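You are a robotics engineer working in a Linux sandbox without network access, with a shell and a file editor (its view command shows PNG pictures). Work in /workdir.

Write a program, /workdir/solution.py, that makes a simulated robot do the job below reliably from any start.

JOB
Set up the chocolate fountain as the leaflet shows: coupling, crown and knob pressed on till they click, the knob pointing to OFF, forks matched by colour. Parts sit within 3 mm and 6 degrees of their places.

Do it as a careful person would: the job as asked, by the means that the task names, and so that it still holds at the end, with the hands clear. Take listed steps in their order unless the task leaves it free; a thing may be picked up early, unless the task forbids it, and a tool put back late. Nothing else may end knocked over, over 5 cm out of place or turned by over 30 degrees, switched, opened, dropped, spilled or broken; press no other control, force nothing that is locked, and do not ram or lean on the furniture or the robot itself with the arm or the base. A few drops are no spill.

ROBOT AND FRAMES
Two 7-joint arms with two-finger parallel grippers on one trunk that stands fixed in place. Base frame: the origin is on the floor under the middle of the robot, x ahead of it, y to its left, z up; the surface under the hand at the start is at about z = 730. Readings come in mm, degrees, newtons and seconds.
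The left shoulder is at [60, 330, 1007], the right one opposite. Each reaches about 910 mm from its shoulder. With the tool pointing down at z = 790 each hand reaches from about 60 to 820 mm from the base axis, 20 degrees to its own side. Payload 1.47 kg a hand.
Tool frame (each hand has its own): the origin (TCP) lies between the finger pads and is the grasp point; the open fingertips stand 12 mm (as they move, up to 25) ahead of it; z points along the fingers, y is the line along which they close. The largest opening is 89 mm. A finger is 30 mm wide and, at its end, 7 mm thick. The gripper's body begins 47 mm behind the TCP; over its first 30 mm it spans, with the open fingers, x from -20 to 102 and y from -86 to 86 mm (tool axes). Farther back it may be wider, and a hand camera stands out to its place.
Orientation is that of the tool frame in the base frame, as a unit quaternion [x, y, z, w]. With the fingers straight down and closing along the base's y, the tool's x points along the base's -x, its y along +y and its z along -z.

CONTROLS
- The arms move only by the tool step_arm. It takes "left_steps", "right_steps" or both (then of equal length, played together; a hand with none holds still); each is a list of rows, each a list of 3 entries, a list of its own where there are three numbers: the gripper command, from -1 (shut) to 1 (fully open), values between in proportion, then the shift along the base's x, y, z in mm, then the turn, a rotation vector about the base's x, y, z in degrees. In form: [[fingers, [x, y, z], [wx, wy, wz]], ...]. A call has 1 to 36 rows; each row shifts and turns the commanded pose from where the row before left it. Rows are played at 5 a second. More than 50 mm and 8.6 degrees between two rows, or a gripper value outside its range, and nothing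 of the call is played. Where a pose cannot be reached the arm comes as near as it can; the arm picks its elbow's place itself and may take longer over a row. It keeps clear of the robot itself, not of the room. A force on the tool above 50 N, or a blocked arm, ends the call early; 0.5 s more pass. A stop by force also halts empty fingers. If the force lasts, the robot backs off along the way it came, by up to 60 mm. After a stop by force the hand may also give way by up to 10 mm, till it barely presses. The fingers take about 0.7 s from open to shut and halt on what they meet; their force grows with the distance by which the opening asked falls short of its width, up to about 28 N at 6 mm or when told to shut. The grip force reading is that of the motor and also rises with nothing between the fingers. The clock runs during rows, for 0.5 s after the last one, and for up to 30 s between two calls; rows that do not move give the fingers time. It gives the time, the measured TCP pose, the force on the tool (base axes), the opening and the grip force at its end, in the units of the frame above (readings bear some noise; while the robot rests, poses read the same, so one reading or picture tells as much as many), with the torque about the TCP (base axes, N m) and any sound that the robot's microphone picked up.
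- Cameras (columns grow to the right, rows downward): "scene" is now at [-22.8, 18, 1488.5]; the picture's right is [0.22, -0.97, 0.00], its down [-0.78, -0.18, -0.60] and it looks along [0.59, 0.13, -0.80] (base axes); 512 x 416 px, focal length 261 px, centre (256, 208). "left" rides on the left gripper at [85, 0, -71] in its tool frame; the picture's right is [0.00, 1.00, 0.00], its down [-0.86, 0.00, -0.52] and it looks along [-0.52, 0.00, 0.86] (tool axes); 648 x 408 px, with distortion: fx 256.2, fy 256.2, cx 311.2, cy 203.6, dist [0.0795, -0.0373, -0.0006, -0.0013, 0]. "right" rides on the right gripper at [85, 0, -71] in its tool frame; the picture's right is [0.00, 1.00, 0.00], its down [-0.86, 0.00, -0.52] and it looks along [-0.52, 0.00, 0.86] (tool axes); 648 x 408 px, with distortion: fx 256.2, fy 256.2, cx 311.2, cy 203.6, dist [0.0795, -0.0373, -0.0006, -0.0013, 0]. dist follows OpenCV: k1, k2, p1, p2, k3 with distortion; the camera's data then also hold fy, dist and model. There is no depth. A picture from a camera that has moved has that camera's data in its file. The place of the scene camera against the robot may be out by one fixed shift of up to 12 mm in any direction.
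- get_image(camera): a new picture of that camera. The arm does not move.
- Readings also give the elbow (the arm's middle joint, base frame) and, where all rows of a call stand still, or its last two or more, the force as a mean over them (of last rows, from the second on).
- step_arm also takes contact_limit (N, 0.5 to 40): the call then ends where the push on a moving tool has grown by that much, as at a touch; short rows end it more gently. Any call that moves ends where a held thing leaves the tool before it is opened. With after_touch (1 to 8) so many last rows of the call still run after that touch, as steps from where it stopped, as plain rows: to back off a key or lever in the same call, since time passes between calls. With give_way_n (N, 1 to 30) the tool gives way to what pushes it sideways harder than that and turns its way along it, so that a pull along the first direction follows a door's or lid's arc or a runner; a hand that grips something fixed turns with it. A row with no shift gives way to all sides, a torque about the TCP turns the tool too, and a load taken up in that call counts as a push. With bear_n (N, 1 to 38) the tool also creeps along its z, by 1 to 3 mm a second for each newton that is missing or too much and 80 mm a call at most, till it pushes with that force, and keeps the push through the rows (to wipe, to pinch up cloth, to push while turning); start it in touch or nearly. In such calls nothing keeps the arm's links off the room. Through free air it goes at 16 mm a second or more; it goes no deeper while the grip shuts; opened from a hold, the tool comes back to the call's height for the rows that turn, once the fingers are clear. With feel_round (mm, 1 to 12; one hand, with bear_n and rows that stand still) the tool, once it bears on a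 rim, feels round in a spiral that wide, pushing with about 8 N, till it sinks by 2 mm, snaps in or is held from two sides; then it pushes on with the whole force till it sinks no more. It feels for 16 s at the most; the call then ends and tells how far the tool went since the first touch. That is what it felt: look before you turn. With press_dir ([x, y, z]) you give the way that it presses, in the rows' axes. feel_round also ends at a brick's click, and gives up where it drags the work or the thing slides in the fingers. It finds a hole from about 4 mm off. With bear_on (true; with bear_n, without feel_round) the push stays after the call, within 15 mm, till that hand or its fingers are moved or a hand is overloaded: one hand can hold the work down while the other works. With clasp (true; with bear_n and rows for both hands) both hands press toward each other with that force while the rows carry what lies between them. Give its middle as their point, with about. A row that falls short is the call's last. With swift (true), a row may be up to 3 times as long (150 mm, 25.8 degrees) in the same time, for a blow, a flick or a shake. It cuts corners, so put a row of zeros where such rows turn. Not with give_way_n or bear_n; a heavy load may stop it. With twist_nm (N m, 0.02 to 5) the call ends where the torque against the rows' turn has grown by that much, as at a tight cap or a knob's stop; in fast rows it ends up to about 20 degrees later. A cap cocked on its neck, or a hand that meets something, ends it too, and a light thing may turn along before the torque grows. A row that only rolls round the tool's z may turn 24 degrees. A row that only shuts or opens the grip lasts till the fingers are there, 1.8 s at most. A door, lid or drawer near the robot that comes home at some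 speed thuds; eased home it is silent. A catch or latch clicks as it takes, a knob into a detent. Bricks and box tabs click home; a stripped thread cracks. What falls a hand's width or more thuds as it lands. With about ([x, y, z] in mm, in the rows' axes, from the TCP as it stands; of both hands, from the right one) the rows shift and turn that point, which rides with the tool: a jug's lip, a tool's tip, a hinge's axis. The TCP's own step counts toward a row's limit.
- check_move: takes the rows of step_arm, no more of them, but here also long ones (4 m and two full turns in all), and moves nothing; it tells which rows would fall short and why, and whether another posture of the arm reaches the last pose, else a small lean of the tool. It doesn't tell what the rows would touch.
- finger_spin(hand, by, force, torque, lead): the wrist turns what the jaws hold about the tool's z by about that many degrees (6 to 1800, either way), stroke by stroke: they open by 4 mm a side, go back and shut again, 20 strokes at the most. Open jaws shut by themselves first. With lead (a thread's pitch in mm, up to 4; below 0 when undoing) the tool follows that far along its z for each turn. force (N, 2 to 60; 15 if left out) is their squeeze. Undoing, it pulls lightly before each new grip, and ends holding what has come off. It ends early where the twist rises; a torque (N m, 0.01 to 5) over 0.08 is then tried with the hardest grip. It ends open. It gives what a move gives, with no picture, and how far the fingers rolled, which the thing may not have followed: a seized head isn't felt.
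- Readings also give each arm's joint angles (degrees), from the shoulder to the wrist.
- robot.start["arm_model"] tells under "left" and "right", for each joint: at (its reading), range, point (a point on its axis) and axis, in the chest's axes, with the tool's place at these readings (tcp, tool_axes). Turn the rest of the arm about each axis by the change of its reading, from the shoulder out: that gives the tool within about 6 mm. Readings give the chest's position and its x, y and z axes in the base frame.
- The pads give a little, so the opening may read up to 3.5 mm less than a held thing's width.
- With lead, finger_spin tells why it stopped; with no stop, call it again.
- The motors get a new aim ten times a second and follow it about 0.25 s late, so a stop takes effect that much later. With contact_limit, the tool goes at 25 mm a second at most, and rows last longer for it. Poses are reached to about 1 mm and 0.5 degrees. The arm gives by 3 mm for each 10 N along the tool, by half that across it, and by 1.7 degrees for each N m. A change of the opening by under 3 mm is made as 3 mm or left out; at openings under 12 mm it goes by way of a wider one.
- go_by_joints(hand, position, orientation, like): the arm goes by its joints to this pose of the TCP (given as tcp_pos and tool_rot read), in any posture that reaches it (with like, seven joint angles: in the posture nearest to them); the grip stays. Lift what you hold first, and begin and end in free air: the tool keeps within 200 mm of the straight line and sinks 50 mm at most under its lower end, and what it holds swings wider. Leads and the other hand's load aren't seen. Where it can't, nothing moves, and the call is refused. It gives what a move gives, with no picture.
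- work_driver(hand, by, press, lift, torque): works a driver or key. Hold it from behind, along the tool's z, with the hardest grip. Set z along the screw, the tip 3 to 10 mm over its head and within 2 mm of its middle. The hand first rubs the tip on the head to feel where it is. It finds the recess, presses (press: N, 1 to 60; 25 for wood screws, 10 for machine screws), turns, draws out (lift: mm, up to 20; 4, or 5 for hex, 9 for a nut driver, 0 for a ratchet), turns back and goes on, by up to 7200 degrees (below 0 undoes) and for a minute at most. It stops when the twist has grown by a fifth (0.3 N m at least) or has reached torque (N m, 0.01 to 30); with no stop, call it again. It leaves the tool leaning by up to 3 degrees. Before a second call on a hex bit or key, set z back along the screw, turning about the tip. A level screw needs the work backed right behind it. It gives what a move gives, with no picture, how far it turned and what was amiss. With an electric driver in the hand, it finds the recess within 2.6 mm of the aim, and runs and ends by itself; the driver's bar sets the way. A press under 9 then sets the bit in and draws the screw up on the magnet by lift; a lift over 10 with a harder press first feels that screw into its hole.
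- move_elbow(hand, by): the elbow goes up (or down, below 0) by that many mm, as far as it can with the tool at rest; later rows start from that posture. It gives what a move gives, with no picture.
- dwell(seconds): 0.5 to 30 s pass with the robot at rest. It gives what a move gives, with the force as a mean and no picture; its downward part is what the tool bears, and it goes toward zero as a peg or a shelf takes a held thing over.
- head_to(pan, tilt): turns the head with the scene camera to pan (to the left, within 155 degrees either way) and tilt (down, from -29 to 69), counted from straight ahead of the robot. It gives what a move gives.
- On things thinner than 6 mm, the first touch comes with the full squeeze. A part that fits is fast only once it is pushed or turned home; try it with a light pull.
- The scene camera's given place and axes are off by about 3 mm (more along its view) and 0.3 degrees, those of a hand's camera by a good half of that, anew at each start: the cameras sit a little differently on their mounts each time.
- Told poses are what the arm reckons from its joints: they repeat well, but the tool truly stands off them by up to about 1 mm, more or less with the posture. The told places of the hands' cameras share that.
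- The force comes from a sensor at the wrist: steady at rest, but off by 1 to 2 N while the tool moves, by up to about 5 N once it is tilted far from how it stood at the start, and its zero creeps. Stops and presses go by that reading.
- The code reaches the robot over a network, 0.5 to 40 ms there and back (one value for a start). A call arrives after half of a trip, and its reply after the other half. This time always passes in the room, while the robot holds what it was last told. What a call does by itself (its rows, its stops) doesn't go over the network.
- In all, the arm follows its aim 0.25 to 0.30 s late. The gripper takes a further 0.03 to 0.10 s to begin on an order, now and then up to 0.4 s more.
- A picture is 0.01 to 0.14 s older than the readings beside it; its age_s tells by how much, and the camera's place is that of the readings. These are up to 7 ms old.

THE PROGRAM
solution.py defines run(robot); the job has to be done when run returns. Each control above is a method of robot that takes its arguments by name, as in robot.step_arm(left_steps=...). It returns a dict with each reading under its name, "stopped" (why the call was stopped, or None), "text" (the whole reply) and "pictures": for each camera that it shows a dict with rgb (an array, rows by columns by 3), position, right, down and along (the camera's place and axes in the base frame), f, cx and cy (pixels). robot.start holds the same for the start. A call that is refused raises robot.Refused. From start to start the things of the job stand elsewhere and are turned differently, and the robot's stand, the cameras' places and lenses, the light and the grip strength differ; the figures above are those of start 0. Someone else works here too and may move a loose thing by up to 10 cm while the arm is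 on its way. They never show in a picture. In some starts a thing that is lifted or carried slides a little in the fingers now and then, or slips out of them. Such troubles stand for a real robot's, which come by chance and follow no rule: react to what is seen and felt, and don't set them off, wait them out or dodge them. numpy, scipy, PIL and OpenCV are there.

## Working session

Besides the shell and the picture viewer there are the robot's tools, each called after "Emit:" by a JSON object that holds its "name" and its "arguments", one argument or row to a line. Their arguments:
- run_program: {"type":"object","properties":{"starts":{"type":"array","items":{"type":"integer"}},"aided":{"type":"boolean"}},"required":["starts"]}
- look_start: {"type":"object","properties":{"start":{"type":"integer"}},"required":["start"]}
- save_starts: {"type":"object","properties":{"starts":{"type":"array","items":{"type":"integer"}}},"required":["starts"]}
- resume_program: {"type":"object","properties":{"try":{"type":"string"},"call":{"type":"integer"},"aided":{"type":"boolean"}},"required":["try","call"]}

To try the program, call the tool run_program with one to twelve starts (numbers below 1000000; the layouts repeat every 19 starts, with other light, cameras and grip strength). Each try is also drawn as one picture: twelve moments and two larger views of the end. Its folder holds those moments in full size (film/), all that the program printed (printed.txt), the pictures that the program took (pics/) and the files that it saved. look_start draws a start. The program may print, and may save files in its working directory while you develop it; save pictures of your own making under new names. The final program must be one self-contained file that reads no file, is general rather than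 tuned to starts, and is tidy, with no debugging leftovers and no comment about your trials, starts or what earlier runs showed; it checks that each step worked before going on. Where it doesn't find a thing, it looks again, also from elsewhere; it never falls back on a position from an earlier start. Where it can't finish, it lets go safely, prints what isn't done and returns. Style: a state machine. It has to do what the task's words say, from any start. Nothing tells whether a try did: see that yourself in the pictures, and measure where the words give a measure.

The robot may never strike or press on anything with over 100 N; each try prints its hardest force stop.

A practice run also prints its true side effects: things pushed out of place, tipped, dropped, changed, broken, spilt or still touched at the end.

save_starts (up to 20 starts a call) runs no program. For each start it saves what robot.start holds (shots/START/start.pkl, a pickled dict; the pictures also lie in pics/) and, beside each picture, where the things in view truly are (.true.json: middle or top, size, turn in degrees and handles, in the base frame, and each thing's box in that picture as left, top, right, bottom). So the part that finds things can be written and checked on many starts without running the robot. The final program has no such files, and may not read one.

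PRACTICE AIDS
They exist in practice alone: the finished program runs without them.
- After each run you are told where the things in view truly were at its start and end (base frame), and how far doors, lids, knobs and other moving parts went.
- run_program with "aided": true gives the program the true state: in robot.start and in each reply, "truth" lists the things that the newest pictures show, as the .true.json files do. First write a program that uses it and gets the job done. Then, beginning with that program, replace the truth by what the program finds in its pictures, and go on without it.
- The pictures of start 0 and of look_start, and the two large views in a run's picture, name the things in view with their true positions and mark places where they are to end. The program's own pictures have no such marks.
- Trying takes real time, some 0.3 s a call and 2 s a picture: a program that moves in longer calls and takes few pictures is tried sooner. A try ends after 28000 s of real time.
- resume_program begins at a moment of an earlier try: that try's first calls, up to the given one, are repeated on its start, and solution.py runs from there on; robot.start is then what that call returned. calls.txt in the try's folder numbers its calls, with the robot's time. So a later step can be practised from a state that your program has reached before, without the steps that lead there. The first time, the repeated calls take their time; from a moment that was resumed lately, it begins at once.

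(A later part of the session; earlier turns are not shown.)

Emit:
{"name": "run_program", "arguments": {
  "starts": [35,216,217,218],
  "aided": true
}}

```text
start 35: the program ran to its end; ended at 1242 s after 721 calls; force stops 0; side effects: none; picture: runs/025_start35/film.png
truly, at the start (base frame, mm): fountain base middle [497.0, 160.0, 766.0], turned -95.0 degrees; fountain basin middle [462.0, 440.0, 759.0], turned -90.0 degrees; fountain auger middle [450.0, -240.0, 796.0], turned -90.0 degrees; fountain tower middle [535.0, -307.0, 793.0], turned -37.0 degrees; large tier middle [535.0, -90.0, 753.0], turned -90.0 degrees; middle tier middle [402.0, -80.0, 753.0], turned -90.0 degrees; small tier middle [354.0, -292.0, 750.0], turned 34.0 degrees; cup of raspberries middle [365.0, 622.0, 751.0], turned 22.0 degrees; cup of marshmallows middle [285.0, 434.0, 759.0], turned -117.0 degrees; fondue fork middle [579.0, 442.0, 801.0], turned -90.0 degrees; fondue fork middle [579.0, 554.0, 801.0], turned -90.0 degrees; fondue fork middle [579.0, 386.0, 801.0], turned -90.0 degrees; fondue fork middle [579.0, 498.0, 801.0], turned -90.0 degrees; drive coupling middle [277.0, -34.0, 740.0], turned -133.0 degrees; fountain crown middle [438.0, -165.0, 749.0], turned -90.0 degrees; control knob middle [328.0, -125.0, 749.0], turned -90.0 degrees
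truly, at the end (base frame, mm): fountain base middle [497.0, 160.0, 766.0], turned -95.0 degrees; fountain basin middle [519.0, 158.0, 809.0], turned -95.0 degrees; fountain auger middle [520.0, 158.0, 860.0], turned -94.0 degrees; fountain tower middle [520.0, 158.0, 857.0], turned -42.0 degrees; large tier middle [519.0, 158.0, 840.0], turned -94.0 degrees; middle tier middle [520.0, 158.0, 868.0], turned -94.0 degrees; small tier middle [520.0, 158.0, 896.0], turned 59.0 degrees; cup of raspberries middle [467.0, 276.0, 760.0], turned -28.0 degrees; cup of marshmallows middle [448.0, 50.0, 760.0], turned 175.0 degrees; fondue fork middle [543.0, 287.0, 811.0], turned -97.0 degrees; fondue fork middle [578.0, 250.0, 810.0], turned -110.0 degrees; fondue fork middle [563.0, 59.0, 810.0], turned -94.0 degrees; fondue fork middle [522.0, 29.0, 811.0], turned -95.0 degrees; fountain crown middle [520.0, 158.0, 921.0], turned -95.0 degrees; control knob middle [427.0, 166.0, 759.0], turned -95.0 degrees; basin board middle [450.0, 470.0, 755.0], turned -90.0 degrees
small tier: it isn't where it was
small tier: it isn't where it was
The fountain is set up.
END robot 1242s real 2420s calls 721 pics 202

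start 216: the program ran to its end; ended at 1183 s after 664 calls; force stops 0; side effects: none; picture: runs/025_start216/film.png
truly, at the start (base frame, mm): fountain base middle [558.0, 67.0, 766.0], turned -86.0 degrees; fountain basin middle [565.0, 355.0, 759.0], turned -175.0 degrees; fountain auger middle [550.0, -340.0, 796.0], turned -90.0 degrees; fountain tower middle [608.0, -358.0, 802.0], turned -155.0 degrees; large tier middle [635.0, -190.0, 753.0], turned -90.0 degrees; middle tier middle [502.0, -180.0, 753.0], turned -90.0 degrees; small tier middle [380.0, -330.0, 750.0], turned 159.0 degrees; cup of raspberries middle [404.0, 393.0, 761.0], turned 20.0 degrees; cup of marshmallows middle [555.0, 515.0, 757.0], turned 88.0 degrees; fondue fork middle [680.0, 345.0, 801.0], turned -89.0 degrees; fondue fork middle [677.0, 457.0, 801.0], turned -89.0 degrees; fondue fork middle [681.0, 289.0, 801.0], turned -89.0 degrees; fondue fork middle [679.0, 401.0, 801.0], turned -89.0 degrees; drive coupling middle [371.0, -180.0, 740.0], turned -106.0 degrees; fountain crown middle [576.0, -287.0, 749.0], turned -86.0 degrees; control knob middle [428.0, -225.0, 749.0], turned -90.0 degrees
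truly, at the end (base frame, mm): fountain base middle [558.0, 67.0, 766.0], turned -86.0 degrees; fountain basin middle [580.0, 69.0, 809.0], turned -171.0 degrees; fountain auger middle [581.0, 69.0, 860.0], turned -86.0 degrees; fountain tower middle [581.0, 69.0, 857.0], turned -152.0 degrees; large tier middle [582.0, 69.0, 840.0], turned -86.0 degrees; middle tier middle [581.0, 69.0, 868.0], turned -87.0 degrees; small tier middle [581.0, 69.0, 896.0], turned 164.0 degrees; cup of raspberries middle [510.0, 177.0, 760.0], turned 40.0 degrees; cup of marshmallows middle [527.0, -49.0, 760.0], turned 62.0 degrees; fondue fork middle [581.0, 200.0, 810.0], turned -84.0 degrees; fondue fork middle [625.0, 168.0, 810.0], turned -99.0 degrees; fondue fork middle [639.0, -24.0, 811.0], turned -85.0 degrees; fondue fork middle [600.0, -60.0, 811.0], turned -84.0 degrees; fountain crown middle [581.0, 69.0, 921.0], turned -82.0 degrees; control knob middle [487.0, 62.0, 759.0], turned -86.0 degrees; basin board middle [550.0, 370.0, 755.0], turned -89.0 degrees
The fountain is set up.
END robot 1183s real 2300s calls 664 pics 171

start 217: the program ran to its end; ended at 1086 s after 629 calls; force stops 0; side effects: none; picture: runs/025_start217/film.png
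truly, at the start (base frame, mm): fountain base middle [530.0, 119.0, 766.0], turned -96.0 degrees; fountain basin middle [512.0, 390.0, 759.0], turned -90.0 degrees; fountain auger middle [500.0, -290.0, 796.0], turned -90.0 degrees; fountain tower middle [586.0, -375.0, 793.0], turned -27.0 degrees; large tier middle [585.0, -140.0, 753.0], turned -90.0 degrees; middle tier middle [452.0, -130.0, 753.0], turned -90.0 degrees; small tier middle [347.0, -288.0, 753.0], turned -67.0 degrees; cup of raspberries middle [711.0, 504.0, 751.0], turned -9.0 degrees; cup of marshmallows middle [324.0, 289.0, 757.0], turned -169.0 degrees; fondue fork middle [629.0, 392.0, 801.0], turned -90.0 degrees; fondue fork middle [629.0, 504.0, 801.0], turned -90.0 degrees; fondue fork middle [629.0, 336.0, 801.0], turned -90.0 degrees; fondue fork middle [629.0, 448.0, 801.0], turned -90.0 degrees; drive coupling middle [320.0, -109.0, 740.0], turned 125.0 degrees; fountain crown middle [439.0, -257.0, 749.0], turned -78.0 degrees; control knob middle [321.0, -159.0, 739.0], turned -32.0 degrees
truly, at the end (base frame, mm): fountain base middle [530.0, 119.0, 766.0], turned -96.0 degrees; fountain basin middle [553.0, 117.0, 809.0], turned -96.0 degrees; fountain auger middle [552.0, 117.0, 860.0], turned -96.0 degrees; fountain tower middle [554.0, 117.0, 857.0], turned -17.0 degrees; large tier middle [553.0, 117.0, 840.0], turned -82.0 degrees; middle tier middle [554.0, 117.0, 868.0], turned -96.0 degrees; small tier middle [554.0, 117.0, 896.0], turned -58.0 degrees; cup of raspberries middle [504.0, 237.0, 760.0], turned -121.0 degrees; cup of marshmallows middle [478.0, 10.0, 760.0], turned 170.0 degrees; fondue fork middle [578.0, 245.0, 810.0], turned -97.0 degrees; fondue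 fork middle [613.0, 205.0, 811.0], turned -113.0 degrees; fondue fork middle [593.0, 17.0, 811.0], turned -95.0 degrees; fondue fork middle [548.0, -13.0, 810.0], turned -102.0 degrees; fountain crown middle [554.0, 117.0, 921.0], turned -85.0 degrees; control knob middle [460.0, 127.0, 759.0], turned -96.0 degrees; basin board middle [499.0, 421.0, 755.0], turned -90.0 degrees
blue fork: it doesn't sit at its place
The fountain is set up.
END robot 1086s real 2159s calls 629 pics 167

start 218: the program ran to its end; ended at 700 s after 385 calls; force stops 0; side effects: fo mallows broken; picture: runs/025_start218/film.png
truly, at the start (base frame, mm): fountain base middle [634.0, 168.0, 766.0], turned -96.0 degrees; fountain basin middle [612.0, 440.0, 759.0], turned -90.0 degrees; fountain auger middle [600.0, -240.0, 796.0], turned -90.0 degrees; fountain tower middle [636.0, -327.0, 793.0], turned 180.0 degrees; large tier middle [685.0, -90.0, 753.0], turned -90.0 degrees; middle tier middle [552.0, -80.0, 753.0], turned -90.0 degrees; small tier middle [431.0, -271.0, 749.0], turned 58.0 degrees; cup of raspberries middle [794.0, 549.0, 751.0], turned 33.0 degrees; cup of marshmallows middle [423.0, 451.0, 757.0], turned -133.0 degrees; fondue fork middle [729.0, 442.0, 801.0], turned -90.0 degrees; fondue fork middle [729.0, 554.0, 801.0], turned -90.0 degrees; fondue fork middle [729.0, 386.0, 801.0], turned -90.0 degrees; fondue fork middle [729.0, 498.0, 801.0], turned -90.0 degrees; drive coupling middle [422.0, 23.0, 740.0], turned -141.0 degrees; fountain crown middle [588.0, -165.0, 749.0], turned -90.0 degrees; control knob middle [461.0, -97.0, 749.0], turned 4.0 degrees
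truly, at the end (base frame, mm): fountain base middle [634.0, 168.0, 766.0], turned -96.0 degrees; fountain basin middle [657.0, 165.0, 809.0], turned -97.0 degrees; large tier middle [657.0, 165.0, 840.0], turned -81.0 degrees; middle tier middle [657.0, 164.0, 868.0], turned -96.0 degrees; small tier middle [657.0, 166.0, 896.0], turned 52.0 degrees; cup of raspberries middle [607.0, 285.0, 760.0], turned -61.0 degrees; cup of marshmallows middle [-8565.0, 9034.0, -59986.0], turned -162.0 degrees; fondue fork middle [729.0, 442.0, 801.0], turned -90.0 degrees; fondue fork middle [729.0, 554.0, 801.0], turned -90.0 degrees; fondue fork middle [729.0, 386.0, 801.0], turned -90.0 degrees; fondue fork middle [729.0, 498.0, 801.0], turned -90.0 degrees; fountain crown middle [657.0, 165.0, 921.0], turned -96.0 degrees; control knob middle [564.0, 176.0, 759.0], turned -97.0 degrees; basin board middle [600.0, 470.0, 755.0], turned -90.0 degrees; jar of coconut middle [505.0, -750.0, 763.0], turned -96.0 degrees; box of cocoa middle [620.0, -745.0, 761.0], turned -96.0 degrees
knob: stopped in row 7 (left hand): the held thing left the tool; the commanded pose is now the measured one
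marshmallows: stopped in row 5 (left hand): the held thing left the tool; the commanded pose is now the measured one
marshmallows: it has fallen and broken
Not done: marshmallows, green fork, blue fork, yellow fork, red fork
END robot 700s real 1384s calls 385 pics 95
```

```bash
cd /workdir; grep -h "INJECTED\|BASE MOVED\|>>>\|^SURVEY" runs/025_start{35,216,217,218}/log.txt | cut -c1-150; echo; grep -A14 "^FIND marsh" runs/025_start218/log.txt | cut -c1-200 | tail -14; tail -12 runs/025_start218/moves.txt | cut -c1-150
```

```text
SURVEY knob [#0 p0 0s real 0s]
   INJECTED BASE ERROR [ 54.7 -43.1   0. ]
   BASE MOVED [-54.6  43.3  -0. ] base[520.2 159.  731.1] -4.5 err[0.8 0.8]
SURVEY middle tier [#215 p55 402s real 918s]
>>> small tier: it isn't where it was
SURVEY small tier [#297 p81 542s real 1168s]
>>> small tier: it isn't where it was
SURVEY small tier [#382 p113 689s real 1408s]
   INJECTED BASE ERROR [52.1 63.7  0. ]
   BASE MOVED [-51.8 -63.4  -0.5] base[521.5 158.8 730.3] -4.7 err[2.1 0.6]
SURVEY raspberries [#471 p140 837s real 1705s]
   INJECTED BASE ERROR [ 32.1 -67.5   0. ]
   BASE MOVED [-32.6  67.4   0.2] base[519.5 157.7 730.5] -4.5 err[ 0.  -0.6]
SURVEY green fork [#572 p166 993s real 1983s]
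>>> The fountain is set up.
>>> END robot 1242s real 2420s calls 721 pics 202
SURVEY knob [#0 p0 0s real 0s]
   INJECTED BASE ERROR [ 63.6 -62.2   0. ]
   BASE MOVED [-63.8  63.1   0.1] base[580.9  69.5 730.8] 4.1 err[0.4 0.9]
SURVEY tower [#182 p39 363s real 799s]
   INJECTED BASE ERROR [-42.5  52.5   0. ]
   BASE MOVED [ 42.7 -52.4   0.5] base[580.5  69.6 731.2] 4.0 err[0.1 1. ]
SURVEY middle tier [#265 p63 518s real 1078s]
   INJECTED BASE ERROR [27.1 52.2  0. ]
   BASE MOVED [-27.2 -52.6   0.2] base[581.2  68.7 730.5] 4.2 err[0.7 0. ]
SURVEY small tier [#327 p81 626s real 1263s]
   INJECTED BASE ERROR [-78.4 -31.4   0. ]
   BASE MOVED [77.8 30.6  0.7] base[580.8  68.1 731.4] 4.4 err[ 0.3 -0.6]
SURVEY marshmallows [#453 p115 830s real 1651s]
   INJECTED BASE ERROR [17.3 22.1  0. ]
   BASE MOVED [-17.8 -21.8  -0.3] base[580.9  68.7 730.4] 4.2 err[0.5 0.1]
SURVEY yellow fork [#577 p147 1044s real 2047s]
>>> The fountain is set up.
>>> END robot 1183s real 2300s calls 664 pics 171
SURVEY knob [#0 p0 0s real 0s]
   INJECTED BASE ERROR [25.4 22.7  0. ]
   BASE MOVED [-26.5 -21.6  -0.5] base[552.5 117.7 730.6] -6.2 err[0.1 1.1]
SURVEY tower [#148 p38 274s real 684s]
   INJECTED BASE ERROR [-5.5 94.4  0. ]
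   BASE MOVED [  5.5 -93.7  -0.3] base[552.5 118.  731.1] -6.2 err[0.2 1.4]
SURVEY small tier [#257 p68 474s real 1044s]
   INJECTED BASE ERROR [38.6 -5.2  0. ]
   BASE MOVED [-39.    4.5  -0.4] base[553.7 116.5 731.3] -6.0 err[ 1.3 -0.2]
SURVEY marshmallows [#374 p100 668s real 1390s]
   INJECTED BASE ERROR [28.7 -1.9  0. ]
   BASE MOVED [-28.9   1.7  -0.2] base[553.6 116.9 731.2] -6.2 err[1.2 0.3]
>>> blue fork: it doesn't sit at its place
SURVEY blue fork [#513 p137 897s real 1813s]
>>> The fountain is set up.
>>> END robot 1086s real 2159s calls 629 pics 167
SURVEY knob [#0 p0 0s real 0s]
>>> knob: stopped in row 7 (left hand): the held thing left the tool; the commanded pose is now the measured one
   INJECTED BASE ERROR [-45.5  12.8   0. ]
   BASE MOVED [ 45.5 -12.8   0.2] base[657.1 164.8 731.4] -6.3 err[ 0.7 -0.7]
SURVEY raspberries [#299 p73 553s real 1148s]
   INJECTED BASE ERROR [63.1 13.7  0. ]
>>> marshmallows: stopped in row 5 (left hand): the held thing left the tool; the commanded pose is now the measured one
>>> marshmallows: it has fallen and broken
>>> Not done: marshmallows, green fork, blue fork, yellow fork, red fork
>>> END robot 700s real 1384s calls 385 pics 95

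   search marshmallows 0.55 [425.4 450.8 753.7] t14.7 err[ 2.4 -0.2 -3.3] tt15 2s
   recognise marshmallows 0.55 [425.4 450.8 753.7] t14.7 err[ 2.4 -0.2 -3.3] tt15 2s
   [425.4 450.8 753.7] t14.7 err[ 2.4 -0.2 -3.3] tt15 plan left c3.7 lean30 az-84>-6 short0.0
PICK marshmallows [#372 p94 676s real 1346s]
    check_move every row is in reach
   #379 690s step l {'contact_limit': 6} p[418.  451.8 778.2] F[-1.   0.2 -0.3] o66.9 j[60, -53, -107, 149, -35, 27, -96] 
   [424.8 450.3 754.1] t14.8 err[ 1.8 -0.7 -2.9] tt15 open 54.7 held [-11.2   0.   22.5] [ 28.4   0.2 -49.8]
   INJECTED BASE ERROR [63.1 13.7  0. ]
CARRY marshmallows [#381 p95 693s real 1373s]
   #383 696s step l  p[422.9 371.3 819.7] F[-1.2  0.1 -0.4] o0.0 j[57, -41, -92, 162, -30, 12, -74] ['heard: crash', 'stopped in row 5 (left hand): the held thing left the tool; the commanded pose is 
>>> marshmallows: stopped in row 5 (left hand): the held thing left the tool; the commanded pose is now the measured one
>>> marshmallows: it has fallen and broken
>>> Not done: marshmallows, green fork, blue fork, yellow fork, red fork
>>> END robot 700s real 1384s calls 385 pics 95
   #371 676s step l  p[377.3 434.8 876.6] F[-1.3  0.  -0.5] o88.9 j[-47, -21, 28, 151, 14, 48, -10] 
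   #373 681s step l  p[ 483.   479.  1054.8] F[-1.3  0.1 -0.5] o88.5 j[-38, -27, 13, 138, 28, 43, -42] 
   #374 683s go_b l  p[ 483.2  478.7 1055.6] F[-1.1  0.  -0.4] o88.9 j[18, -33, -36, 138, -14, 40, -10] 
   #375 687s step l  p[410.  449.2 813.2] F[-1.1  0.2 -0.4] o88.5 j[52, -53, -97, 151, -32, 33, -96] 
   #378 688s step l  p[410.7 449.8 808.4] F[-1.2  0.  -0.4] o66.5 j[52, -53, -98, 151, -33, 31, -96] 
   #379 690s step l {'contact_limit': 6} p[418.  451.8 778.2] F[-1.   0.2 -0.3] o66.9 j[60, -53, -107, 149, -35, 27, -96] 
   #380 692s step l  p[418.1 451.6 778.3] F[-0.9  0.1 -0.1] o54.7 j[60, -53, -106, 149, -35, 27, -96] 
   #381 693s step l  p[417.9 451.6 806.3] F[-1.2  0.2 -0.9] o54.7 j[55, -53, -100, 150, -33, 31, -95] 
   #382 694s step l  p[418.1 451.9 819.6] F[-1.   0.  -1.3] o54.7 j[53, -53, -96, 150, -32, 33, -95] 
   #383 696s step l  p[422.9 371.3 819.7] F[-1.2  0.1 -0.4] o0.0 j[57, -41, -92, 162, -30, 12, -74] ['heard: crash', 'stopped in row 5 (left hand): th
   #384 699s step l  p[ 483.5  478.6 1055.6] F[-1.2 -0.2 -0.4] o0.0 j[18, -33, -36, 138, -14, 40, -10] 
   #385 700s go_b l  p[ 483.4  478.6 1055.9] F[-1.2  0.  -0.3] o0.0 j[18, -33, -36, 139, -15, 40, -10] 
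```

```bash
cd /workdir && grep -B12 -A12 ">>> blue fork" runs/025_start217/log.txt | cut -c1-190; echo ------; grep -B5 -A6 ">>> small tier" runs/025_start35/log.txt | cut -c1-190
```

```text
   [629.9 449.1 801.3] t3.6 err[0.9 0.1 0.3] tt3 open 12.2 held [-17.5   0.   39.8] [ 28.8   0.2 -49.5]
   INJECTED BASE ERROR [28.7 -1.9  0. ]
CARRY blue fork [#485 p129 850s real 1721s]
   BASE MOVED [-28.9   1.7  -0.2] base[553.6 116.9 731.2] -6.2 err[1.2 0.3]
   aim held [-19.1  -0.3  38.8] [ 29.8   0.4 -49. ] [550.6 -13.4 888.8] t0.8 err[-0.4 -0.4  0.8] tt0 base[553.3 117.2 731.5] -6.2 err[0.9 0.6]
SEAT blue fork [#491 p131 862s real 1747s]
   #493 871s step l {'contact_limit': 4.0} p[547.2 -12.4 869.4] F[-0.7 -0.6 -1.1] o12.2 j[28, 18, 7, 121, -48, 17, 64] 
   #494 874s step l {'contact_limit': 4.0} p[547.  -12.5 854.3] F[ 0.1 -0.2 -0.2] o12.2 j[29, 20, 5, 121, -52, 15, 68] ['stopped in row 11 (left hand): TOUCH']
   left -0.5
CHECK blue fork [#496 p131 876s real 1781s]
   on_seat 0.28 off[-3.5 -1.3  0. ] t4.0
   on_seat 0.26 off[ 1.1  2.1 -0. ] t1.0
>>> blue fork: it doesn't sit at its place
SEARCH blue fork [#505 p133 889s real 1798s]
   search blue fork 0.60 [549.2 -15.3 811.7] t3.3 err[ 1.2 -0.3  0.7] tt3 2s
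   [549.2 -15.3 811.7] t3.3 err[ 1.2 -0.3  0.7] tt3
FIND blue fork [#513 p137 897s real 1813s]
SURVEY blue fork [#513 p137 897s real 1813s]
   base[553.3 118.1 729.9] -6.2 err[1.  1.5] [array([502.3, 422.3]), array([ 501. , -194.4])] [Calibration(shift=array([2.5, 0.3, 0.3]), warmth=np.float32(0.6761529)), Calibration(shift=arra
   blue fork [549 -15 812] t3; yellow fork [629 506 802] t3; red fork [630 394 801] t3
FIND blue fork [#547 p149 941s real 1885s]
   search blue fork 0.54 [550.8 -14.8 812.3] t5.1 err[2.8 0.2 1.3] tt3 1s
   recognise blue fork 0.56 [550.  -15.  810.8] t4.2 err[ 2.   0.  -0.2] tt3 2s
   [550.  -15.  810.8] t4.2 err[ 2.   0.  -0.2] tt3 plan left c0.4 lean30 az-34>-38 short0.0
PICK blue fork [#551 p151 953s real 1900s]
------
   recognise small tier 0.17 [237.8 584.9 757. ] t121.0 err[-116.2  876.9    7. ] tt11 3s
FIND small tier [#288 p77 524s real 1139s]
   search small tier 0.10 [236.8 590.6 756.2] t123.8 err[-117.2  882.6    6.2] tt11 2s
   search small tier 0.00 [267.  431.6 769. ] t113.7 err[-87.  723.6  19. ] tt11 1s
   recognise small tier 0.12 [238.1 583.7 757. ] t121.6 err[-115.9  875.7    7. ] tt11 3s
>>> small tier: it isn't where it was
SURVEY small tier [#297 p81 542s real 1168s]
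   base[520.8 159.1 729.7] -4.7 err[1.3 1. ] [array([452.9, 472.2]), array([ 450.9, -144.2])] [Calibration(shift=array([ 0.2,  0. , -1.8]), warmth=np.float32(0.6825141)), Calibration(shift=a
   small tier [239 682 756] t123; crown [ 438 -165  749] t0; raspberries [367 624 749] t0; marshmallows [289 436 757] t26; green fork [581 387 801] t3; blue fork [581 500 802] t3; yellow for
FIND small tier [#331 p93 584s real 1252s]
   search small tier 0.10 [238.2 655.6 753.9] t131.0 err[-115.8  947.6    3.9] tt11 2s
   search small tier 0.20 [237.6 609.2 757.2] t120.3 err[-116.4  901.2    7.2] tt11 1s
--
   recognise small tier 0.23 [238.5 650.  757.1] t120.7 err[-115.5  942.     7.1] tt11 4s
FIND small tier [#361 p105 648s real 1346s]
   search small tier 0.10 [235.5 650.3 754.4] t125.4 err[-118.5  942.3    4.4] tt11 2s
   search small tier 0.14 [237.  526.4 754.2] t126.4 err[-117.   818.4    4.2] tt11 1s
   recognise small tier 0.14 [237.  526.4 754.2] t126.4 err[-117.   818.4    4.2] tt11 3s
>>> small tier: it isn't where it was
SEARCH small tier [#372 p109 674s real 1384s]
   search small tier 0.11 [234.1 477.9 768.8] t56.9 err[-119.9  769.9   18.8] tt11 1s
   None
SURVEY small tier [#382 p113 689s real 1408s]
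   base[520.8 159.4 729.8] -4.7 err[1.4 1.2] [array([452.9, 472.2]), array([ 450.9, -144.2])] [Calibration(shift=array([ 0.2,  0. , -1.8]), warmth=np.float32(0.6825141)), Calibration(shift=a
   small tier [ 355 -291  750] t11; crown [ 439 -164  749] t0; raspberries [367 624 749] t0; marshmallows [289 436 757] t26; green fork [581 388 801] t2; blue fork [581 500 802] t3; yellow f
```

```bash
cd /workdir && ls && cat build.sh && wc -l src/*.py && cat tmp/ed.py
```

```text
build.sh
dev
pics
runs
shots
solution.py
src
start0
tmp
#!/bin/bash
# build.sh [dev [drop-probability [folder:snapshot[:last part]]]] : joins the modules into solution.py
cd /workdir; cat src/*.py > solution.py
[ "$1" = dev ] && sed -e "s/^_DROP = .*/_DROP = ${2:-0.0}/" -e "s/^_RESUME = .*/_RESUME = '$3'/" dev/hooks.py >> solution.py
python3 -c "import ast;ast.parse(open('solution.py').read())" && wc -l solution.py
   414 src/a_shapes.py
   552 src/b_vision.py
   216 src/c_table.py
   381 src/d_arm.py
   210 src/e_plan.py
   449 src/f_job.py
  2222 total
import re
def sub(f,a,b,n=1):
    s=open(f).read(); assert s.count(a)>=1,(f,a); assert n!=1 or s.count(a)==1,(f,a,s.count(a)); open(f,'w').write(s.replace(a,b))
A,B,C,D,E,F=['/workdir/src/'+x+'.py' for x in ('a_shapes','b_vision','c_table','d_arm','e_plan','f_job')]
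```

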